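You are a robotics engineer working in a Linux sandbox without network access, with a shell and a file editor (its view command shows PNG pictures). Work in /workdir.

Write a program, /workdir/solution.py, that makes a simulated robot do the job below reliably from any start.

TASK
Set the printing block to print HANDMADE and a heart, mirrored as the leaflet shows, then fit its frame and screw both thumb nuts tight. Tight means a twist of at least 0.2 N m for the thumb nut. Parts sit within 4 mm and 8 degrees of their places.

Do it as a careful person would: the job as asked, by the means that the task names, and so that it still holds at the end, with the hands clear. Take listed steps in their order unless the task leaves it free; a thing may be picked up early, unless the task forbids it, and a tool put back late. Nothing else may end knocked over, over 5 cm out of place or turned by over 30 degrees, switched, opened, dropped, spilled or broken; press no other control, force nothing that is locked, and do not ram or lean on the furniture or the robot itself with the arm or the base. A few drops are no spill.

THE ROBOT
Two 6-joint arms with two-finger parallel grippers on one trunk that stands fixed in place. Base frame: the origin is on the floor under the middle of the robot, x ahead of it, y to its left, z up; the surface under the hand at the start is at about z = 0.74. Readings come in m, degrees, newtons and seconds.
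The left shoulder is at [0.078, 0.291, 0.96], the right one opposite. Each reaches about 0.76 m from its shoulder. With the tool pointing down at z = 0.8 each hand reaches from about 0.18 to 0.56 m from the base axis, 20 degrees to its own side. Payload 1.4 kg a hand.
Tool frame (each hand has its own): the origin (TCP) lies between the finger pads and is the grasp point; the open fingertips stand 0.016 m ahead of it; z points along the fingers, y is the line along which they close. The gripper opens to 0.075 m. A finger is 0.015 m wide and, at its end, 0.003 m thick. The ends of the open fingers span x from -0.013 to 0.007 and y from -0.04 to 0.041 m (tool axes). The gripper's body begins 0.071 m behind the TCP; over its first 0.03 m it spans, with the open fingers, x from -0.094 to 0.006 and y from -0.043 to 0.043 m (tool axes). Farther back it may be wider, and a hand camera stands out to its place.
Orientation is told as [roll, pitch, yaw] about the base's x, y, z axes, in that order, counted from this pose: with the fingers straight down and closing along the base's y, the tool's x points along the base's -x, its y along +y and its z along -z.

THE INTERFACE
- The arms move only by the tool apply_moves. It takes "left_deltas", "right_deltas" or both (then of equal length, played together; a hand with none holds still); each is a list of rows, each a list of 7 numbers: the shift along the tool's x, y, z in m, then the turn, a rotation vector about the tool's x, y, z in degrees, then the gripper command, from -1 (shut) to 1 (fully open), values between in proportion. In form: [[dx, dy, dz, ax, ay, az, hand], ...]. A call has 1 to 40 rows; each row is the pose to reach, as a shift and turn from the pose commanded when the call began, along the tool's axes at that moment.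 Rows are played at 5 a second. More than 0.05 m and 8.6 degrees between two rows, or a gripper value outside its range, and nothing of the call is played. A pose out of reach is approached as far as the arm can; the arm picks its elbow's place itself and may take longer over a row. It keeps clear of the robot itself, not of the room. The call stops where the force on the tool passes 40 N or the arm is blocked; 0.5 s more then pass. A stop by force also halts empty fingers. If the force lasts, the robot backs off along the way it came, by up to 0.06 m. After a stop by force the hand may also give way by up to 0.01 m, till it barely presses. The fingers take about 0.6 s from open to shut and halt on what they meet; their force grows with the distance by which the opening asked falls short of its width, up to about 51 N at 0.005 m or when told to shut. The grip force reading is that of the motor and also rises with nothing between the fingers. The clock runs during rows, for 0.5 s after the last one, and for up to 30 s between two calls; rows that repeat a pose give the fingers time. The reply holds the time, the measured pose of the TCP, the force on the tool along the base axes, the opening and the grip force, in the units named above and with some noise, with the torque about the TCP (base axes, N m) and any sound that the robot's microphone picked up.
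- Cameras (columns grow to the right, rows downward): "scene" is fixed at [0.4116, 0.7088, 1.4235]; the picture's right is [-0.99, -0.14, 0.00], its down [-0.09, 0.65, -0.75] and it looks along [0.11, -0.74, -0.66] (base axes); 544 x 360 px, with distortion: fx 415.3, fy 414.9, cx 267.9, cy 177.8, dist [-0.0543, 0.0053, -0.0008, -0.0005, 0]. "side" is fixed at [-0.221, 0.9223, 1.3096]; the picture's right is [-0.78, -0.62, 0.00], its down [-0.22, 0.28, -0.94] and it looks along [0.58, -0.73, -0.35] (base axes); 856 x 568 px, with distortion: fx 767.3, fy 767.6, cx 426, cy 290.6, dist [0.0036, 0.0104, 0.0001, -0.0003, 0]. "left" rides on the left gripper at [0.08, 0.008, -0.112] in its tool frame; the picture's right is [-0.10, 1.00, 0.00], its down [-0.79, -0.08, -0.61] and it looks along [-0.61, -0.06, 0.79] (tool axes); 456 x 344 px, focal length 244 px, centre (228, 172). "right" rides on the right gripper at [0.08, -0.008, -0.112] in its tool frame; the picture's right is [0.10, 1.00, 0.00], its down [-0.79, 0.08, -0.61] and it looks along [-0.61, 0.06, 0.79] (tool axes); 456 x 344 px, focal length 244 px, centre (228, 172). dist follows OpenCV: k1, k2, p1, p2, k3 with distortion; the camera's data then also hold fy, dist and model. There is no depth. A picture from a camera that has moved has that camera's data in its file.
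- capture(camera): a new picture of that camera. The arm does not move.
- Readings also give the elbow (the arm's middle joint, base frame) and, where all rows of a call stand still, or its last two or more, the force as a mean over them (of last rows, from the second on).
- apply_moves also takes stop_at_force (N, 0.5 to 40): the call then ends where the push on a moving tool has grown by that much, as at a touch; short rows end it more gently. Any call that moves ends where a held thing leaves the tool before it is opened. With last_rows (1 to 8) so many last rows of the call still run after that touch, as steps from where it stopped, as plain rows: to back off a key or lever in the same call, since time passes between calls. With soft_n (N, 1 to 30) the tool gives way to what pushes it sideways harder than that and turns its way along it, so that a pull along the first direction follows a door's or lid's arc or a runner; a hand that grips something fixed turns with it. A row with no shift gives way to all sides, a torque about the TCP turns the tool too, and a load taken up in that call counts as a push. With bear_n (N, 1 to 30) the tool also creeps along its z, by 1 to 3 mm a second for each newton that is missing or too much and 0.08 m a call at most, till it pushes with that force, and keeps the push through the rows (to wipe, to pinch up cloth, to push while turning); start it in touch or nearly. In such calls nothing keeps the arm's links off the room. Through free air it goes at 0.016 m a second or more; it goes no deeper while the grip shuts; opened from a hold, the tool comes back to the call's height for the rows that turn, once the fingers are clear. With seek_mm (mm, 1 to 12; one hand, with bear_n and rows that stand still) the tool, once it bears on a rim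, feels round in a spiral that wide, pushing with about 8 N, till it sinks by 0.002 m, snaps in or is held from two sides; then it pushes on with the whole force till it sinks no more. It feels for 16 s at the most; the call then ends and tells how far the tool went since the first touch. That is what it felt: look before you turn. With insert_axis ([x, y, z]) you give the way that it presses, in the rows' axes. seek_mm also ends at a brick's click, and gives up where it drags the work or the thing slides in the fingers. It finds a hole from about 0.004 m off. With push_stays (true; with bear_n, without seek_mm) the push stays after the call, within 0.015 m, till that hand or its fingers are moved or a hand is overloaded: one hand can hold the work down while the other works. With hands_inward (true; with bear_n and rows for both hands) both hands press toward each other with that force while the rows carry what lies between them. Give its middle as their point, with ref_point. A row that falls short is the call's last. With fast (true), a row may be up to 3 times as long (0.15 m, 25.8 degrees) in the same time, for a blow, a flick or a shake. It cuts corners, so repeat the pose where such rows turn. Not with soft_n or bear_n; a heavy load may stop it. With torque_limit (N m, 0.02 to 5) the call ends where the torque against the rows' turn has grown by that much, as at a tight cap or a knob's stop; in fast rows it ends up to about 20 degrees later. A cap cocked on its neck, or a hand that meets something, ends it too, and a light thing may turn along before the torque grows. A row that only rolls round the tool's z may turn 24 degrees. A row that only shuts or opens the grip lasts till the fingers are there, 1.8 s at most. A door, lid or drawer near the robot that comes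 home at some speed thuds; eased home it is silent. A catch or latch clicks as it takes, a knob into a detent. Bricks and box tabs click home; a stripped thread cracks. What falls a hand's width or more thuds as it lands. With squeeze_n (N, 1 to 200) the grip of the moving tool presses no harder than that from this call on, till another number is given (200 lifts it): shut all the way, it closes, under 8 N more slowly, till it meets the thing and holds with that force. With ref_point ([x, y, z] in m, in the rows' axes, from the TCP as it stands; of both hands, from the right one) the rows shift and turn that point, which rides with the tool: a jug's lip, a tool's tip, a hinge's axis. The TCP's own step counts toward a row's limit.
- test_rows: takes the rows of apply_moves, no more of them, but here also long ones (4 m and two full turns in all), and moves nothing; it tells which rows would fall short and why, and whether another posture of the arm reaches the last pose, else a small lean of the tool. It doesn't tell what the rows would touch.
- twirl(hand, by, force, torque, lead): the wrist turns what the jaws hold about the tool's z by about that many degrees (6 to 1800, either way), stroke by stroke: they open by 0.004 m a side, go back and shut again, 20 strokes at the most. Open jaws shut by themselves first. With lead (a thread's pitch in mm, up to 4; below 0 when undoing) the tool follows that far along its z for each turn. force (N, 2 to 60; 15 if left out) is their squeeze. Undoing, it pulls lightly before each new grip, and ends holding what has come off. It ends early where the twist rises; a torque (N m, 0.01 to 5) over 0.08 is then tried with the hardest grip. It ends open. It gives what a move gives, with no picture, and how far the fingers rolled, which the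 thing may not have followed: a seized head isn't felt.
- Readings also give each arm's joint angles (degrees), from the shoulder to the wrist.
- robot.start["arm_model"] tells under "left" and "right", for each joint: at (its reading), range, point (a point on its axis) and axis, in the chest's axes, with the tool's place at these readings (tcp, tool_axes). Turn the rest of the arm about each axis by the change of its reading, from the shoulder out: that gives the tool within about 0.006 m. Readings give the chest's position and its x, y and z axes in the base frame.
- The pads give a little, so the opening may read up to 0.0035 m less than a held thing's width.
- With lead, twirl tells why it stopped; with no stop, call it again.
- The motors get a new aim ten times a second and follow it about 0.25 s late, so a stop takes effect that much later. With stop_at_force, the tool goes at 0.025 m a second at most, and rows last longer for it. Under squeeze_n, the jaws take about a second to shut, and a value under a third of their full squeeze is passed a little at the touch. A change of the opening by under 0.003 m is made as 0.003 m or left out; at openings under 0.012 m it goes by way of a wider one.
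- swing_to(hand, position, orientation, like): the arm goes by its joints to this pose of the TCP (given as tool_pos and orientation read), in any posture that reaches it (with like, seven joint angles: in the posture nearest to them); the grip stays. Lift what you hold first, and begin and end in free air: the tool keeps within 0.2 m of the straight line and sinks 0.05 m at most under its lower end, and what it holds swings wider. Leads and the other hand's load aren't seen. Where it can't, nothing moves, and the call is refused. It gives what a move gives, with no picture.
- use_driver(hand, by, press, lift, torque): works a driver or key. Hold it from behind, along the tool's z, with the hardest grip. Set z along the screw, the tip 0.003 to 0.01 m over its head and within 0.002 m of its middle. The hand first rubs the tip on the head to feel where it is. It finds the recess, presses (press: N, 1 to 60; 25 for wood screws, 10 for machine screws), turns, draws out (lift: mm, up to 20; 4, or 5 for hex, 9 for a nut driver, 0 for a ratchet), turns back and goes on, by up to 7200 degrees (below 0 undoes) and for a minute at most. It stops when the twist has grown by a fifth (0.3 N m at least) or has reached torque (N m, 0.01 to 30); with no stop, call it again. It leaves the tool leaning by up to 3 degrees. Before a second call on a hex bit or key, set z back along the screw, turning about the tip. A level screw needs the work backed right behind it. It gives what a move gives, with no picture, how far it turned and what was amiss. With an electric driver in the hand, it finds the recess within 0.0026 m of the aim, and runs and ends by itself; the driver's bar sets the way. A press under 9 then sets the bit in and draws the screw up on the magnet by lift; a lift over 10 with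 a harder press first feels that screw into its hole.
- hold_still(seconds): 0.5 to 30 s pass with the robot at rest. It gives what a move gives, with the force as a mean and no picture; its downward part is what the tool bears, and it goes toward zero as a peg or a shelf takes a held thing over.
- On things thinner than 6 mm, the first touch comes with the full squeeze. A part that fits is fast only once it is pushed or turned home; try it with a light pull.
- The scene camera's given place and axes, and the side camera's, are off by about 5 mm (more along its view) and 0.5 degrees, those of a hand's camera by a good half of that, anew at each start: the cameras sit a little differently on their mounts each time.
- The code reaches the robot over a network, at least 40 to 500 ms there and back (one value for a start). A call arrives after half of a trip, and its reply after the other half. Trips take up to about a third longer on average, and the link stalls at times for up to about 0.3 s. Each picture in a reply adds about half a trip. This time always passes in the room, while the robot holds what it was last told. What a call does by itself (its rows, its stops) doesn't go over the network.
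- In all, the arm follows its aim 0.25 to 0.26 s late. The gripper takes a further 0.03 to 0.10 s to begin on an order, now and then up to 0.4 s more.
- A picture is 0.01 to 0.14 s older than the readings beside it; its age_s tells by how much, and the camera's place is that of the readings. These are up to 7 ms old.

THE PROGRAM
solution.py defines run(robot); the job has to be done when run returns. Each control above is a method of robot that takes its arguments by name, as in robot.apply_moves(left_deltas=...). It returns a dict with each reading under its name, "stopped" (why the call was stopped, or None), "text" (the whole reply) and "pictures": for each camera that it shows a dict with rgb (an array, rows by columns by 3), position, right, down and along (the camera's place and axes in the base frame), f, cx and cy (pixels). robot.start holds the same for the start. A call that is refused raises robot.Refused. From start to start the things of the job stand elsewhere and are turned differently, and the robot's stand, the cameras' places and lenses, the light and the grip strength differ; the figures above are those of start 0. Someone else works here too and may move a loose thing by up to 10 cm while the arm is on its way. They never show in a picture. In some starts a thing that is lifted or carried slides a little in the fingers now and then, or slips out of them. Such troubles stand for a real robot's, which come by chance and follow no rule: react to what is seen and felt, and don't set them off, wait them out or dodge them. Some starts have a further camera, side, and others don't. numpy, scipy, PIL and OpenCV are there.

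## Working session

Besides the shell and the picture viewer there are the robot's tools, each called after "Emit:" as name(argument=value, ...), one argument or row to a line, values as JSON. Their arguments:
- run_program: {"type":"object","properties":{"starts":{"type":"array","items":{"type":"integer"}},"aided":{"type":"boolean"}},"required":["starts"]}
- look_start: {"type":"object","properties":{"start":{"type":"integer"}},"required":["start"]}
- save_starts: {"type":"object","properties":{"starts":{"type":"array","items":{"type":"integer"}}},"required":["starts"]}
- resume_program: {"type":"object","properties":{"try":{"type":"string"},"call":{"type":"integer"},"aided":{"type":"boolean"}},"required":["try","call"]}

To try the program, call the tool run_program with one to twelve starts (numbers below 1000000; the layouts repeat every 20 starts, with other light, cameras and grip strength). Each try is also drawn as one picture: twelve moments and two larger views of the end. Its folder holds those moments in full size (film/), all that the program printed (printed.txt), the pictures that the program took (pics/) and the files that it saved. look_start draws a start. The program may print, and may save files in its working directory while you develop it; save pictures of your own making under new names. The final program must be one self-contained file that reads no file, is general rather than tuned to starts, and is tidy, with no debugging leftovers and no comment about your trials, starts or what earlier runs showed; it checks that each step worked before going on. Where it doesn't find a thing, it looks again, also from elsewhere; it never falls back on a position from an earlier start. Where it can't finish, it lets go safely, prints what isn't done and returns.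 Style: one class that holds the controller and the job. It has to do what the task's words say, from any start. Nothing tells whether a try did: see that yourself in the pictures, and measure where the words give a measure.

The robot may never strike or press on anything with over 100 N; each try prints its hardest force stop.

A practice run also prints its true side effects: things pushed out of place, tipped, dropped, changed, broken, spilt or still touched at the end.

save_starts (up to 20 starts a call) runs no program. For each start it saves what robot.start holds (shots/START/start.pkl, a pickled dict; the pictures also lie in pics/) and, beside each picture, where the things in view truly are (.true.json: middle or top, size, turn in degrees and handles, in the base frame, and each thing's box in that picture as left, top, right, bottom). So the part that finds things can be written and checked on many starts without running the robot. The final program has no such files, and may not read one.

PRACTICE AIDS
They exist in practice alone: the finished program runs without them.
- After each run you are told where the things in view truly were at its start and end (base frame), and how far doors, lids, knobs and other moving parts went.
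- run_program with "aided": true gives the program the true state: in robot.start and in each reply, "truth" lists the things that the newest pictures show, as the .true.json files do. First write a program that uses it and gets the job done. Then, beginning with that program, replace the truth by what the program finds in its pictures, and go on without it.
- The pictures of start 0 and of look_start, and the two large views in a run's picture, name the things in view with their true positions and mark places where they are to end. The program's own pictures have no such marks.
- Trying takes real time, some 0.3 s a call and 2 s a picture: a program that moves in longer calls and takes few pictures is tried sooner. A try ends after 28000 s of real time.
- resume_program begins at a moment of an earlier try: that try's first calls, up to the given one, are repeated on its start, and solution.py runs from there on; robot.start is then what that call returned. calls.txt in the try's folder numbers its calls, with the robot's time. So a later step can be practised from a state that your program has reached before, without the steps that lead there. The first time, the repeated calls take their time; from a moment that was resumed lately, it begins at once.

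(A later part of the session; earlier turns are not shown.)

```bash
s=s[:a]+'''    def sight(self, arm, *bodies, search=False):
        """Looks, and makes sure that the picture shows these things where the map has them."""
        for _ in range(2):
            view = self.look(arm, search)
            missing = [body for body in bodies if not view.fitted or body.lost or body.shown < 4 or body.agreement < 0.4]
            if not missing:
                return
        raise Trouble(f"the {missing[0].kind} is not seen where it should be")

    def close_on(self, arm, name, width, squeeze):
        self.set_opening(arm, 0, squeeze)
        if not -4.5 * MM < arm.opening - width < 2 * MM:
            raise Trouble(f"the fingers did not close on the {name}")

    def pick(self, arm, body, grip):
        arm.grip, planned = min(grip.width + 2 * FINGER_ROOM, FULL_OPENING), self.place_of(body)
        body.tried.append(grip)
        self.travel(arm, raised(planned @ grip.pose, HOVER))
        self.sight(arm, body, search=True)
        change = step_to(planned, self.place_of(body))
        if np.linalg.norm(change[:3]) > 10 * MM or np.linalg.norm(change[3:]) > 15 * DEG:
            raise Trouble(f"the {body.kind} lies otherwise than planned")
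        goal = self.place_of(body) @ grip.pose
        self.settle(arm, goal, 2.5 * MM if body.kind == "frame" else 1.3 * MM)
        if body.kind == "frame":
            self.glide(arm, raised(goal, -3 * MM), free=False)
        before = arm.hand.pose
        self.close_on(arm, body.kind, grip.width, SQUEEZE[body.kind])
        arm.held, body.width = body, arm.opening
        held = inverse(moved(before, 0.7 * step_to(before, arm.hand.pose))) @ self.place_of(body)
        body.pose, body.parent = shift(0, -apply(held, body.shape.middle)[1]) @ held, arm.hand
        body.shape, body.covariance = SHAPES[body.kind], spread(1, 0.7, 1, 1, 1.5, 1)
        self.rise(arm, HOVER)

    def put_down(self, arm, spot):
        body = arm.held
        self.travel(arm, raised(spot, 20 * MM) @ inverse(body.pose))
        self.look(arm, search=True)
        if spot[2, 3] < MM and self.gaps(spot[None], skin(body.shape), body, False)[0] < 3 * MM:
            raise Trouble("something is in the way")
        tool = spot @ inverse(body.pose)
        self.glide(arm, raised(tool, max(0, -apply(tool, arm.hand.shape.corners)[:, 2].min()) - 0.7 * MM), pace=8 * MM, free=False)
        self.release(arm, spot)
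        self.look(arm)

    def fetch(self, body, goals, headroom=0.0, last_arm=None, direct=True):
        """Takes up a part. Returns the arm if it can carry it to a goal; else sets it down for a better grip."""
        arm, grip, spot = self.plan(body, goals, headroom, last_arm, direct)
        self.pick(arm, body, grip)
        if spot is None:
            return arm
        return self.put_down(arm, spot)

'''
open('src/p7_hand.py','w').write(s)
sub('xd.py',
 ('def sight(s,arm,body,search=False):\n        try: super().sight(arm,body,search)','def sight(s,arm,body,*more,search=False):\n        try: super().sight(arm,body,*more,search=search)'),
 ("    def next_step(s):\n        pickle.dump(dict(n=s.n,state=s.snap(),step=True),s.lf); r=super().next_step(); s.say('STEP',r and r[0]); return r",
  "    def attempt(s,name,*a):\n        if s.bodies: pickle.dump(dict(n=s.n,state=s.snap(),step=True),s.lf)\n        s.say('STEP',name,'t%.0f'%getattr(s,'reply',{'clock':0})['clock'],'wall %.0f'%(time.time()-T0)); return super().attempt(name,*a)\n    def twist(s,*a):\n        r=super().twist(*a); s.say('TWIST',r); return r"),
 ("for k,v in vars(r).items() if k!='shape'}","for k,v in vars(r).items() if k not in('shape','tried')}"),
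 ("if 'kind' in d: r.shape=SHAPES.get(r.kind)","if 'kind' in d: r.shape=SHAPES.get(r.kind); r.tried=[]"),
 ("    def check_row(s):\n        super().check_row(); s.say('ROW',[(b.letter,round(b.pose[1,3]*1e3,1),int(b.shown),round(b.agreement,2)) for b in sorted(s.of_kind('block'),key=lambda b:b.pose[1,3]) if b.parent is s.holder])",
  "    def read_row(s):\n        r=super().read_row(); s.say('ROW',[(b.letter,round(b.pose[1,3]*1e3,1),round(b.agreement,2)) for b in sorted(s.of_kind('block'),key=lambda b:b.pose[1,3]) if b.parent is s.holder]); return r"),
 ("SC=np.array","T0=time.time()\nSC=np.array"))
sub('res.py',("s.tight=[]","s.twists=dict(left=0.,right=0.); s.result_checked=False"))
E
python3 build.py xd.py && python3 -m pyflakes solution.py 2>/dev/null | head; sed -n 1,60p fake.py
```

```text
"""Local stand-in for the robot: python3 fake.py START [hook.py]. Ray-cast pictures, joint offsets, attach-on-grip physics."""
import sys,pickle,json,os,time,numpy as np,cv2
from scipy.spatial.transform import Rotation
S={}; exec(compile(open('/workdir/solution.py').read(),'solution.py','exec'),S); globals().update({k:v for k,v in S.items() if not k.startswith('__')})
LAY=[('H',80,-185,6),('M',10,-185,-4),('E',-60,-185,183),('D',80,-245,177),('A',10,-245,3),('K',-60,-245,0),('N',80,185,-3),('heart',10,185,180),('D',-60,185,4),('L',80,245,5),('A',10,245,2),('T',-60,245,-6)]
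class Fake:
    class Refused(Exception): pass
    def __init__(s,n):
        s.start=st=pickle.load(open(f'/workdir/shots/{n}/start.pkl','rb')); s.rng=np.random.default_rng(n)
        V=s.V=object.__new__(PrintingBlockSetter); V.robot=s; s.arms={h:V.make_arm(h) for h in('left','right')}; s.calls=s.pics=0; s.t=0; s.hook=None; s.worst={}
        t=[t for t in json.load(open(f'/workdir/shots/{n}/pics/000_scene.true.json'))['things'] if t['name']=='type holder'][0]
        W=shift(*t['centre'][:2])@turn(0,0,(t['yaw']+90)*DEG); b=V.make_body
        s.B=[b('board',W@shift(.045)),b('cradle',W@shift(.135)),b('holder',W),b('frame',W@shift(.135,0,.012)),b('nut',W@shift(-.073,.044)),b('nut',W@shift(-.073,-.044))]
        for l,x,y,a in LAY: s.B.append(b('block',W@shift(x*MM,y*MM)@turn(0,0,a*DEG))); s.B[-1].letter=l
        for a in s.arms.values():
            a.off=s.rng.normal(size=6)*np.array([.5,.8,.8,2,1,1])*DEG; a.nominal_mount=a.mount; a.mount=shift(*s.rng.normal(size=3)*2*MM)@a.mount; a.cmd=V.forward(a,a.joints)[0]; a.opening=.075; s.put(a,a.cmd)
        st['pictures']['scene']=s.capture('scene')['pictures']['scene']
    def put(s,a,pose):
        q=s.V.solve(a,pose)
        if s.V.room(a,q)<-10*DEG or q[2]<0 or np.any(np.delete(np.minimum(q-a.limits[:,0],a.limits[:,1]-q),2)<0): print('FAKE out of reach',a.name,(q/DEG).round())
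        a.drag=np.clip(a.drag+(q-a.joints)/(.1*DEG),-1,1); a.joints=q; a.read=s.V.forward(a,q)[0]; a.hand.pose=s.V.forward(a,q+a.off-BACKLASH*a.drag)[0]; a.hand.shape=hand_shape(round(a.opening/MM))
    def reply(s):
        r=dict(stopped=None,text='',clock=s.t,pictures={})
        for h,a in s.arms.items():
            r[h+'_tool_pos']=list((a.read[:3,3]+[0,0,.748]).round(4)); r[h+'_orientation']=list(Rotation.from_matrix(a.read[:3,:3]@DOWN[:3,:3].T).as_euler('xyz',degrees=True).round(1))
            r[h+'_opening']=a.opening; r[h+'_grip_force']=20*(a.held is not None); r[h+'_contact_force']=r[h+'_mean force']=[0,0,0]; r[h+'_ft_torque']=[0,0,0]
        return r
    def jaw(s,a,w):
        if a.held is not None and w>a.opening+.001:
            b=a.held; P=s.V.place_of(b); b.parent=None; a.held=None; k=np.argmax(abs(P[2,:3])); up=P[:3,k]*np.sign(P[2,k]); c=np.cross(up,[0,0,1])
            P=moved(P,np.r_[0,0,0,c/max(np.linalg.norm(c),1e-9)*np.arccos(min(1,up[2]))]); l=apply(inverse(s.B[2].pose),P[:3,3]); on=abs(l[0])<.03 and abs(l[1])<.128
            z={'block':.012 if abs(l[0])<.002 else .024,'frame':.024,'nut':.037}[b.kind] if on else 0; dz=z-apply(P,b.shape.corners)[:,2].min()
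            print('FAKE release',b.kind,b.letter,'at',(l*1e3).round(1),'drop %.1f tilt %.1f'%(-dz*1e3,np.arccos(min(1,up[2]))/DEG)); b.pose=shift(0,0,dz)@P
        if a.held is None and w<a.opening:
            for b in s.B[3:]:
                P=inverse(a.hand.pose)@s.V.place_of(b); g=apply(inverse(P),grid([-.004,0,.004],np.linspace(-a.opening/2,a.opening/2,80),[3*MM,8*MM,13*MM]))
                hit=np.any([np.all(g@p.planes[:,:3].T+p.planes[:,3]<0,1) for p in b.shape.parts],0)
                if hit.sum()>20 and b.parent is None:
                    y=apply(P,g[hit])[:,1]
                    if np.ptp(y)>w:
                        if b.kind=='block':
                            k=np.argmax(abs(P[1,:3])); ax=P[:3,k]*np.sign(P[1,k]); P=moved(P,np.r_[0,0,0,np.cross(ax,[0,1,0])]); P=shift(0,-apply(P,[0,0,.024])[1])@P
                        else: P=shift(0,-(y.max()+y.min())/2)@P
                        b.pose=P; b.parent=a.hand; a.held=b; a.opening=np.ptp(y); break
        if a.held is None: a.opening=w
    def touch(s,a):
        for who in [a.hand]+([a.held] if a.held else []):
            pts=apply(s.V.place_of(who),np.vstack([who.shape.corners,who.shape.pieces.mean(1)]))
            d={'ground':pts[:,2].min()}
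            for b in s.B[1:]:
                if b is not a.held and np.linalg.norm(s.V.place_of(b)[:3,3]-a.hand.pose[:3,3])<.25:
                    g=apply(inverse(s.V.place_of(b)),pts); d[b.kind+str(b.letter)]=min((g@p.planes[:,:3].T+p.planes[:,3]).max(1).min() for p in b.shape.parts)
            for k,x in d.items():
                if x<-.0025 and s.worst.get((who.kind,k))!=s.calls: s.worst[who.kind,k]=s.calls; print('FAKE hit call',s.calls,a.name,who.kind,k,round(x*1e3,1))
    def apply_moves(s,**kw):
        s.calls+=1
        for h,a in s.arms.items():
            rows=kw.get(h+'_deltas')
            if rows:
                assert len(rows)<=40; last=np.eye(4)
```

```bash
cd /workdir && ls && wc -l src/*.py && cat build.py xd.py res.py
```

```text
an.py
b1.py
b2.py
b3.py
b4.py
build.py
crop.py
dev.py
ex2.py
ex3.py
exlib.py
fake.py
kin.py
mont.py
pics
res.py
runs
shots
solution.py
src
src_v1
src_v2
start0
t1.py
t10.py
t11.py
t12.py
t2.py
t3.py
t4.py
t5.py
t6.py
t7.py
t8.py
t9.py
tmp
x1.py
x2.py
x3.py
xd.py
   20 src/p0_head.py
  301 src/p1_geom.py
  178 src/p2_vision.py
  149 src/p3_search.py
  201 src/p4_arms.py
  242 src/p5_look.py
  130 src/p6_plan.py
   72 src/p7_hand.py
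  401 src/p8_job.py
 1694 total
"""build.py [extra files]: joins src/p*.py into solution.py (one class); extra files are appended as they are."""
import sys,glob,re
out=''; first=True
for f in sorted(glob.glob('/workdir/src/p*.py')):
    s=open(f).read()
    m=re.match(r'class \w+:\n',s)
    if m:
        s=s[m.end():]
        if first: s='class PrintingBlockSetter:\n    """Holds the map of the kit, the two arms and the job."""\n\n'+s; first=False
    out+=s
for f in sys.argv[1:]: out+='\n\n'+open(f).read()
open('/workdir/solution.py','w').write(out.rstrip()+'\n')
# ---- dev wrapper: logs
import pickle, time, traceback, sys
T0=time.time()
SC=np.array([1e3,1e3,1e3,1/DEG,1/DEG,1/DEG])
class X(PrintingBlockSetter):
    def __init__(s,robot):
        s.f=open('trace.txt','w'); s.lf=open('log.pkl','wb'); s.n=0; s.npic=0; s.truth=None; super().__init__(robot)
    def snap(s):
        R=s.bodies+[a.hand for a in s.arms]+[s.scene_camera]+s.arms
        return [{k:(('ref',R.index(v)) if isinstance(v,Record) else v) for k,v in vars(r).items() if k not in('shape','tried')} for r in R]
    def restore(s,state):
        R=[Record() for _ in state]
        for r,d in zip(R,state):
            vars(r).update({k:R[v[1]] if isinstance(v,tuple) and v[:1]==('ref',) else v for k,v in d.items()})
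            if 'kind' in d: r.shape=SHAPES.get(r.kind); r.tried=[]
        s.bodies,s.scene_camera,s.arms=R[:-5],R[-3],R[-2:]; s.board,s.holder,s.frame=s.bodies[:3]
        for b in s.of_kind('block'):
            if b.parent is s.holder: b.shape=SHAPES['type']; b.covariance=None; b.pose=shift(0,b.pose[1,3],SLOT_FLOOR)
        for a in s.arms: a.hand.shape=hand_shape(max(0,round(a.opening/MM)))
    def say(s,*a): print(s.n,*a,file=s.f,flush=True)
    def take_readings(s,r):
        s.n+=1; super().take_readings(r)
    def send(s,arm,steps,**o):
        try: super().send(arm,steps,**o)
        finally: s.say('  move',arm.name[0],len(steps),'t%.0f'%s.reply['clock'],'miss',(step_to(s.true_pose(arm,arm.aim),arm.hand.pose)*SC).round(1),'open %.1f'%(arm.opening*1e3),'F',np.round(s.reply[arm.name+'_contact_force']),'Tz',s.reply[arm.name+'_ft_torque'][2],s.reply['stopped'] or '',[l for l in s.reply['text'].split('\n') if 'sound' in l or 'heard' in l] or '')
    def capture(s,name):
        r=s.robot.capture(camera=name); s.n+=1; s.npic+=1; s.pic=r['pictures'][name]; s.truth=r.get('truth'); return s.pic
    def look(s,arm,search=False):
        t=time.process_time(); p=s.true_pose(arm,arm.joints); h=arm.held and arm.held.pose; v=super().look(arm,search)
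        s.say('look',s.npic,arm.name[0],v.fitted,len(v.edges.good),v.edges.good.mean().round(2),'inn',(step_to(p,arm.hand.pose)*SC).round(1),'%.1fs'%(time.process_time()-t),
              ('held',arm.held.shown,round(arm.held.agreement,2),(step_to(h,arm.held.pose)*SC).round(1)) if arm.held else '',[(b.kind,b.letter,int(b.shown),round(float(b.agreement),2),b.lost) for b in s.bodies if b.lost or b.shown>3 and b.agreement<.6] or '')
        pickle.dump(dict(n=s.n,arm=arm.name,pic=s.pic,truth=s.truth,state=s.snap(),fitted=v.fitted),s.lf); s.lf.flush()
        return v
    def sight(s,arm,body,*more,search=False):
        try: super().sight(arm,body,*more,search=search)
        finally:
            if body.kind=='nut': s.say('NUT',s.rel(body),body.shown,round(body.agreement,2),s.tru(body),'holder',(step_to(np.eye(4),s.holder.pose)*SC).round(1)[[0,1,5]])
    def rel(s,b): return (step_to(np.eye(4),inverse(s.holder.pose)@s.place_of(b))*SC).round(1)
    def watch(s,helper,arm):
        body=arm.held; p=s.rel(body)
        try: super().watch(helper,arm)
        finally: s.say('WATCH',p,'->',s.rel(body),body.shown,round(body.agreement,2),s.tru(body))
    def tru(s,b):
        T=s.truth or []; h=[t for t in T if 'holder' in t['name']]; c=[t for t in T if b.kind in t['name']]
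        if not h or not c: return ''
        t=min(c,key=lambda t:np.linalg.norm(np.array(t['centre'][:2])-s.place_of(b)[:2,3]))
        return 'true',s.holder.pose[:3,:3].T@(np.array(t['centre'])-np.r_[h[0]['centre'][:2],BOARD_HEIGHT])*1e3,t['tilt'],t['yaw']
    def plan(s,body,goals,*a,**k):
        t=time.process_time(); r=super().plan(body,goals,*a,**k); T=s.place_of(body)@r[1].pose
        s.say('PLAN',body.kind,body.letter,r[0].name,'psi %.0f slant %.0f tilt %.0f cost %.2f'%(yaw_of(T@DOWN)/DEG,tilt_of(T@DOWN)/DEG,np.arcsin(T[2,1])/DEG,r[1].cost),None if r[2] is None else (step_to(np.eye(4),inverse(s.holder.pose)@r[2])*SC).round(),'%.1fs'%(time.process_time()-t)); return r
    def attempt(s,name,*a):
        if s.bodies: pickle.dump(dict(n=s.n,state=s.snap(),step=True),s.lf)
        s.say('STEP',name,'t%.0f'%getattr(s,'reply',{'clock':0})['clock'],'wall %.0f'%(time.time()-T0)); return super().attempt(name,*a)
    def twist(s,*a):
        r=super().twist(*a); s.say('TWIST',r); return r
    def report(s,step,t):
        s.say('TROUBLE',t); super().report(step,t)
    def read_row(s):
        r=super().read_row(); s.say('ROW',[(b.letter,round(b.pose[1,3]*1e3,1),round(b.agreement,2)) for b in sorted(s.of_kind('block'),key=lambda b:b.pose[1,3]) if b.parent is s.holder]); return r
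def run(robot):
    np.set_printoptions(precision=2,suppress=True,linewidth=250,legacy='1.25')
    s=X(robot)
    try: s.run()
    finally:
        print('calls',s.n,'pics',s.npic,'cpu %.0f'%time.process_time())
        s.say('END',[(b.kind[0],b.letter,*(step_to(np.eye(4),inverse(s.holder.pose)@s.place_of(b))*SC).round(1)) for b in s.bodies])
"""res.py RUN CALL body.py: builds solution.py that restores the logged state at that call and runs body.py (s = controller)."""
import sys,os,pickle,base64,zlib,textwrap
run,call,body=sys.argv[1],int(sys.argv[2]),sys.argv[3]
os.system('cd /workdir && python3 build.py xd.py')
f=open(f'/workdir/runs/{run}/log.pkl','rb'); st=None
try:
    while True:
        e=pickle.load(f)
        if e['n']==call: st=e['state']
except EOFError: pass
assert st
open('/workdir/solution.py','a').write('''
import base64,zlib
def run(robot):
    np.set_printoptions(precision=2,suppress=True,linewidth=250,legacy='1.25')
    s=object.__new__(X); s.robot=robot; s.f=open('trace.txt','w'); s.lf=open('log.pkl','wb'); s.n=%d; s.npic=0; s.truth=None; s.row_checked=True; s.twists=dict(left=0.,right=0.); s.result_checked=False
    s.restore(pickle.loads(zlib.decompress(base64.b64decode(%r)))); L,R=s.arms; s.reply=robot.start
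    try:
%s
    except Trouble as t: print('TROUBLE',t)
    s.say('END')
'''%(call,base64.b64encode(zlib.compress(pickle.dumps(st))).decode(),textwrap.indent(open(body).read(),' '*8)))
```

```bash
cd /workdir && cat src/p0*.py src/p1*.py
```

```text
"""Sets the printing block: nine type blocks, the locking frame and two thumb nuts.

An edge model of the kit is fitted to every picture, so each grip and each insertion is aimed
from what is seen, and the arms' own errors are learned on the way. Poses are 4x4 matrices.
The world frame is the base frame raised to the top of the project board.
"""
from collections import Counter
from functools import lru_cache, partial
from itertools import combinations, product

import cv2
import numpy as np
from scipy.linalg import block_diag
from scipy.ndimage import gaussian_filter1d
from scipy.spatial import ConvexHull
from scipy.spatial.transform import Rotation

MM = 0.001
DEG = np.pi / 180
GAMMA = 2.2

# Materials and how they look beside the board: log brightness, log(red / green), log(green / blue).
TABLE, BOARD, WALNUT, BEECH, PAD, METAL, BRASS, STEEL, FINGER, HOLE, CRADLE, NAVY, RED = range(13)
LOOKS = np.array([[0.55, 0.10, -0.09], [0.0, 0.0, 0.0], [-0.55, 0.45, 0.14], [-0.2, 0.32, 0.32], [0.5, 0.13, -0.02],
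                  [0.55, 0.10, -0.09], [-0.15, 0.31, 0.68], [0.25, 0.12, -0.08], [-0.65, 0.11, -0.08],
                  [-1.3, 0.15, 0.1], [-0.85, 0.0, 0.0], [-0.8, 0.05, -0.45], [-0.2, 1.3, -0.1]])
LOOK_WIDTHS = np.array([0.4, 0.06, 0.08])
MAIN_MATERIAL = {"board": BOARD, "holder": WALNUT, "frame": METAL, "block": BEECH, "nut": BRASS}
CRADLE_TOP, SLOT_FLOOR, HOLDER_TOP, FRAME_TOP, STUD_TOP, PAD_TOP = np.array([12, 12, 24, 30, 39, 46]) * MM
STUDS = np.array([[0, 110, 0], [0, -110, 0]]) * MM
ALSO_SHOWS = {BOARD: [CRADLE], CRADLE: [BOARD], PAD: [TABLE, NAVY, RED], METAL: [PAD], TABLE: [PAD, FINGER]}

# The raised type as seen from above with its top up: strokes in mm, to the right and up.
GLYPHS = {"H": [[(-4.1, -7), (-4.1, 7)], [(4.1, -7), (4.1, 7)], [(-4, 0), (4, 0)]],
          "A": [[(-4.8, -7), (0, 6.7), (4.8, -7)], [(-3, -2.4), (3, -2.4)]],
          "N": [[(-4, 6.7), (-4, -6.7), (4, 6.7), (4, -6.7)]],
          "D": [[(4, 6.2), (0, 6.2), (-3.3, 4), (-4.4, 0), (-3.3, -4), (0, -6.2), (4, -6.2), (4, 6.2)]],
          "M": [[(-5, -7), (-5, 6.7), (0, -2), (5, 6.7), (5, -7)]],
          "E": [[(-4.4, 6.2), (3.7, 6.2), (3.7, -6.2), (-4.4, -6.2)], [(3.7, 0), (-3, 0)]],
          "K": [[(4, 7), (4, -7)], [(-4, 6.3), (2, 0.5), (-4, -6.5)]],
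          "L": [[(4, 7), (4, -6.2), (-4.4, -6.2)]],
          "T": [[(-5.3, 6.2), (5.3, 6.2)], [(0, 6.2), (0, -7)]],
          "heart": [[(0, -5.2), (-5.2, 1.6), (-4.6, 4), (-2.6, 4.7), (0, 3.6), (2.6, 4.7), (4.6, 4), (5.2, 1.6), (0, -5.2)]]}
SAME_UPSIDE_DOWN = "H", "N"

G = dict(hx=29.85, hy=128, hz=24, sx=12.6, sy=73, sz=11.8, ty=110, tr=3, tz=39,
         fx=12, fy=7.75, fz=12, f0=0.6, mx=8.9, my=7.75, mz=31.7, px=8.6, py=7.55, pz=33.8,
         ax=21.85, ay=126, az=5.6, wx=9.8, wy=73.6, orr=3.6, nr=12.35, nz=11.8, n0=4, nh=3.4,
         bx=148.8, by=319.2, bz=8)


def shift(x=0.0, y=0.0, z=0.0):
    pose = np.eye(4)
    pose[:3, 3] = x, y, z
    return pose


def turn(x=0.0, y=0.0, z=0.0):
    pose = np.eye(4)
    pose[:3, :3] = cv2.Rodrigues(np.array([x, y, z], float))[0]
    return pose


def inverse(pose):
    result = np.eye(4)
    result[:3, :3] = pose[:3, :3].T
    result[:3, 3] = -pose[:3, :3].T @ pose[:3, 3]
    return result


def moved(pose, step):
    """The pose shifted, and turned about its own origin, by six numbers in the parent's axes."""
    result = turn(*step[3:]) @ pose
    result[:3, 3] = pose[:3, 3] + step[:3]
    return result


def step_to(pose, goal):
    """The six numbers that move one pose to another."""
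    return np.r_[goal[:3, 3] - pose[:3, 3], Rotation.from_matrix(goal[:3, :3] @ pose[:3, :3].T).as_rotvec()]


def apply(pose, points):
    return np.asarray(points) @ pose[:3, :3].T + pose[:3, 3]


def raised(pose, height):
    return shift(0, 0, height) @ pose


def tilt_of(pose):
    return np.arccos(np.clip(pose[..., 2, 2], -1, 1))


def eased(count):
    """So many shares of a way, up to 1, that begin and end gently."""
    shares = np.linspace(0, 1, count + 1)[1:]
    return shares * shares * (3 - 2 * shares)


def yaw_of(pose):
    return np.arctan2(pose[1, 0] - pose[0, 1], pose[0, 0] + pose[1, 1])


def wrap(angle):
    return (angle + np.pi) % (2 * np.pi) - np.pi


def spread(x, y, z, roll, pitch, yaw):
    """A covariance from spreads in mm and degrees."""
    return np.diag(np.square([x * MM, y * MM, z * MM, roll * DEG, pitch * DEG, yaw * DEG]) + 1e-12)


def grid(*axes):
    return np.stack(np.meshgrid(*axes), -1).reshape(-1, len(axes))


DOWN = turn(0, np.pi, 0)
BOARD_HEIGHT, BOARD_THICKNESS, FULL_OPENING = 0.748, 0.008, 0.075
LEAST_BEND = 12 * DEG
FRICTION = np.array([0.06, 0.32, 0.12, 0.45, 0.55, 0.5]) * DEG
BACKLASH = np.array([0.125, 0.065, 0, 0, 0.025, 0.03]) * DEG
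HAND_WEIGHT_AT = np.array([-0.04, 0, -0.11, 1])

# An arm's errors: joint offsets, joint flex per N m, its base, its camera's mount, and play that changes as it moves.
OFFSETS, FLEX, BASE, MOUNT, PLAY = (slice(k, k + 6) for k in range(0, 30, 6))
ERROR_SPREADS = np.r_[np.array([1, 1.5, 1.5, 2.5, 2, 2]) * DEG, np.array([0.1, 0.3, 0.5, 1.5, 2, 1]) * DEG,
                      [8 * MM] * 3, [0.5 * DEG] * 3, [1 * MM] * 3, [0.3 * DEG] * 3, [0.9 * MM] * 3, [0.25 * DEG] * 3]
FADING = np.array([15, 15, 25, 30, 30, 60]) * DEG


class Trouble(Exception):
    """A step did not go as planned."""


class Record:
    """A bundle of named values."""

    def __init__(self, **values):
        self.__dict__.update(values)


def box(x0, x1, y0, y1, z0, z1):
    return grid([x0, x1], [y0, y1], [z0, z1]).astype(float)


def ring(x, y, radius, z, count=16):
    angles = np.arange(count) * 2 * np.pi / count
    return np.c_[x + radius * np.cos(angles), y + radius * np.sin(angles), np.full(count, z)]


def drum(x, y, radius, z0, z1):
    return np.vstack([ring(x, y, radius, z0), ring(x, y, radius, z1)])


def corners(half_x, half_y, z):
    return np.array([[-half_x, -half_y, z], [half_x, -half_y, z], [half_x, half_y, z], [-half_x, half_y, z]], float)


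def loop(points):
    return list(zip(points, np.roll(points, -1, axis=0)))


def oblong(half_x, half_y, z):
    return loop(corners(half_x, half_y, z))


def circle(x, y, radius, z, count=16):
    return loop(ring(x, y, radius / np.cos(np.pi / count), z, count))


def posts(half_x, half_y, z0, z1):
    return list(zip(corners(half_x, half_y, z0), corners(half_x, half_y, z1)))


def walls(outer_x, outer_y, inner_x, inner_y, z0, z1):
    return [box(-outer_x, -inner_x, -outer_y, outer_y, z0, z1), box(inner_x, outer_x, -outer_y, outer_y, z0, z1),
            box(-outer_x, outer_x, -outer_y, -inner_y, z0, z1), box(-outer_x, outer_x, inner_y, outer_y, z0, z1)]


def make_shape(solids, edges=(), piece=8.0):
    """A rigid shape from convex solids (corners in mm, material) and the edges that show on it."""
    parts, faces = [], {}
    for points, material in solids:
        planes = np.unique(ConvexHull(points * MM).equations.round(7), axis=0)
        flat = len(planes) == 6 and material not in (PAD, FINGER)
        keys = [(material, *plane.round(5)) if flat else material for plane in planes]
        parts.append(Record(planes=planes, material=material, corners=points * MM,
                            faces=np.array([faces.setdefault(key, len(faces)) for key in keys])))
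    pieces = []
    for start, end in edges:
        cuts = np.linspace(start, end, max(1, round(np.linalg.norm(end - start) / piece)) + 1)
        pieces += zip(cuts[:-1], cuts[1:])
    points = np.vstack([part.corners for part in parts])
    low, high = points.min(0), points.max(0)
    return Record(parts=parts, pieces=np.array(pieces).reshape(-1, 2, 3) * MM, corners=points,
                  middle=(low + high) / 2, radius=np.linalg.norm(high - low) / 2)


def make_shapes(g):
    g = Record(**g)
    shapes = {}
    shapes["board"] = make_shape([(box(-g.bx, g.bx, -g.by, g.by, -0.01, 0), BOARD)], oblong(g.bx, g.by, 0), 20)
    shapes["cradle"] = make_shape([(box(-32, 32, y - 5, y + 5, 0, 11.9), CRADLE) for y in (-70, 70)])
    shapes["holder"] = make_shape(
        [(b, WALNUT) for b in walls(g.hx, g.hy, g.sx, g.sy, 0, g.hz) + [box(-g.hx, g.hx, -g.hy, g.hy, 0, g.sz)]]
        + [(drum(0, y, g.tr, g.hz, g.tz), STEEL) for y in (-g.ty, g.ty)],
        oblong(g.hx, g.hy, g.hz) + oblong(g.hx, g.hy, 0) + posts(g.hx, g.hy, 0, g.hz)
        + oblong(g.sx, g.sy, g.hz) + oblong(g.sx, g.sy, g.sz), 8.3)
    shapes["block"] = make_shape(
        [(box(-g.fx, g.fx, -g.fy, g.fy, g.f0, g.fz), BEECH), (box(-10, 10, -6, 6, 0, g.f0), BEECH), (box(-g.mx, g.mx, -g.my, g.my, g.fz, g.mz), BEECH),
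         (box(-g.px, g.px, -g.py, g.py, g.mz, g.pz), PAD), (box(-7, 7, -5.5, 5.5, g.pz, 36), PAD)],
        oblong(g.fx, g.fy, g.f0) + oblong(g.fx, g.fy, g.fz) + posts(g.fx, g.fy, g.f0, g.fz)
        + posts(g.mx, g.my, g.fz, g.mz) + oblong(g.px, g.py, g.mz) + oblong(g.px, g.py, g.pz), 5.7)
    shapes["type"] = Record(**{**vars(shapes["block"]), "pieces": np.zeros((0, 2, 3))})
    shapes["frame"] = make_shape(
        [(b, METAL) for b in walls(g.ax, g.ay, g.wx, g.wy, 0, g.az)]
        + [(drum(0, y, g.orr, g.az - 1, g.az + 0.01), HOLE) for y in (-g.ty, g.ty)],
        oblong(g.ax, g.ay, g.az) + oblong(g.ax, g.ay, 0) + oblong(g.wx, g.wy, g.az)
        + circle(0, g.ty, g.orr, g.az, 8) + circle(0, -g.ty, g.orr, g.az, 8), 8.3)
    shapes["nut"] = make_shape(
        [(drum(0, 0, g.nr, g.n0, g.nz), BRASS), (drum(0, 0, 7, 0, g.n0), BRASS), (drum(0, 0, g.nh, -0.01, g.nz + 0.01), HOLE)],
        circle(0, 0, g.nr, g.nz) + circle(0, 0, g.nr, g.n0))
    return shapes


SHAPES = make_shapes(G)

# A finger in slices along the tool's z (mm): z, front x, back x, thickness at the front and at the back.
FINGER_SLICES = np.array([[16, 4, 1, 2, 2], [13, 6, -2, 2.3, 2], [10, 6, -6, 2.6, 2], [5, 6, -10, 3.3, 2],
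                          [0, 6, -13, 4.0, 2], [-12, 6, -24.5, 6.2, 3], [-23.5, 6, -35, 9.6, 5],
                          [-52.6, 6, -62, 21.7, 16], [-72, 6, -80, 25, 22]])


@lru_cache(maxsize=None)
def hand_shape(opening_mm, outlined=False):
    """The fingers at this opening, the palm and the camera, in the tool frame."""
    solids = [(box(-94, 8, -64, 64, -110, -60), FINGER), (box(83, 105, -18, 18, -135, -112), FINGER), (box(-85, 0, -45, 45, -220, -110), FINGER)]
    edges = []
    for side in (-1, 1):
        slices = [(np.array([[front, 0, z], [front, thick, z], [back, thin, z], [back, 0, z]]) + [0, opening_mm / 2, 0]) * [1, side, 1]
                  for z, front, back, thick, thin in FINGER_SLICES]
        solids += [(np.vstack(pair), FINGER) for pair in zip(slices[:-1], slices[1:])]
        edges += [(a[k], b[k]) for a, b in zip(slices[1:6], slices[2:7]) for k in (1, 3)]
    return make_shape(solids, edges if outlined else (), 4.0)


@lru_cache(maxsize=None)
def glyph_image(letter):
    """The letter's ink over the pad, at 2 pixels a mm."""
    image = np.zeros((128, 112), np.float32)
    strokes = [np.round(np.array(stroke) * [8, -8] + [55.5, 63.5]).astype(np.int32) for stroke in GLYPHS[letter]]
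    cv2.polylines(image, strokes, False, 1.0, 18)
    if letter == "heart":
        cv2.fillPoly(image, strokes, 1.0)
    return cv2.GaussianBlur(cv2.resize(image, (28, 32), interpolation=cv2.INTER_AREA), (0, 0), 1.0)



@lru_cache(maxsize=None)
def skin(shape):
    """Points all over a shape, for telling how near it comes to others."""
    points = []
    for part in shape.parts:
        for start, end in combinations(part.corners, 2):
            points.append(np.linspace(start, end, int(np.linalg.norm(end - start) / (6 * MM)) + 2))
    points = np.vstack([shape.corners] + points)
    return points[np.unique((points / (3 * MM)).round(), axis=0, return_index=True)[1]]


def hand_pose(point, heading, lean, tilt=0.0, tool_point=(0, 0, 0)):
    """The tool's pose with its tool_point at this point (mm). Its heading, its lean about the line
    along which the fingers close, and its tilt about the y axis are in degrees."""
    return (shift(*np.multiply(point, MM)) @ turn(0, -tilt * DEG, 0) @ turn(0, 0, heading * DEG) @ DOWN
            @ turn(0, lean * DEG, 0) @ shift(*np.multiply(tool_point, -MM)))


def finger_margin(grip):
    """How far the fingers stay from the side of a block that faces the row set before it."""
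    points = apply(grip, skin(hand_shape(18)))
    return points[points[:, 2] < 35 * MM, 1].min() + 7.8 * MM


def make_grips():
    """For each kind of part the ways to hold it. Those with a finite fitting cost for an arm serve to put it in its place."""
    grips = {"block": [], "frame": [], "nut": []}

    def add(kind, pose, width, cost, fitting):
        grips[kind].append(Record(pose=pose, width=width * MM, cost=cost, fitting=np.broadcast_to(fitting, 2)))

    for heading, lean, back in product((0, 90, 180, -90), range(-130, 111, 15), (0, 6)):
        add("block", hand_pose((0, 0, 28), heading, lean, 0, (-1.5, 0, 5 + back)), 18 if heading % 180 else 15.6, 0.1 + back / 20, np.inf)
    for heading, lean in (-90, -40), (-90, -25), (90, -25), (90, -10):
        pose = hand_pose((0, 0, 16.8), heading, lean, 0, FINGERTIP)
        add("block", shift(0, 3.3 * MM - finger_margin(pose)) @ pose, 18, 0.0, 0.3 * (heading > 0))
    for heading, lean, tilt, depth in product((90, -90), (-40, -25, -5, 15), range(-16, 17, 2), (-0.8, 2, 3.5, 5, 7)):
        low = abs(22 * np.sin(abs(tilt) * DEG) - 2.8) + depth
        point = np.array([0, 0, 2.8]) + low * np.array([np.sin(tilt * DEG), 0, -np.cos(tilt * DEG)])
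        if depth > 0 or not tilt:
            add("frame", hand_pose(point, heading, lean, tilt, FINGERTIP), 44, abs(tilt) / 15 + (7 - depth) / 5,
                np.where((heading == np.array([-90, 90])) & (lean < -20), (lean + 40) / 50, np.inf))
    for heading, lean in product(range(0, 360, 30), range(-135, 136, 15)):
        add("nut", hand_pose((0, 0, 6), heading, lean, 0, (0, 0, 11.5)), 24.5, 0.0, 0.0 if lean in (0, -15, -30) else np.inf)
    return grips


FINGERTIP, WEDGE = (2.5, 0, 16), np.array([0.37, 0, 0.93])
FINGER_ROOM, HOVER = 7 * MM, 35 * MM
GRIPS = make_grips()
SQUEEZE = {"block": 30, "frame": 45, "nut": 20}
SLIDES = {"block": spread(4, 0.5, 4, 1, 8, 1), "frame": spread(3, 0.5, 3, 0.5, 3, 0.5), "nut": spread(2.5, 0.5, 1.5, 0.5, 0.5, 0)}
UPRIGHT = (np.eye(4),)
RESTS = {"block": UPRIGHT + (turn(90 * DEG, 0, 0), turn(0, 98 * DEG, 0)), "nut": UPRIGHT + (turn(90 * DEG, 0, 0),),
         "frame": UPRIGHT, "holder": UPRIGHT}

# The type from the robot's right to its left, tops away from the robot, and the places in the holder.
TYPE = "H", "A", "N", "D", "M", "A", "D", "E", "heart"
BLOCK_WIDTH, NUT_WIDTH = 15.6 * MM, 24.5 * MM
SURELY_TIGHT, WELL_TIGHT = 0.28, 0.36
PLACES = [shift(0, (k - 4) * 16 * MM, SLOT_FLOOR) for k in range(len(TYPE))]
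```

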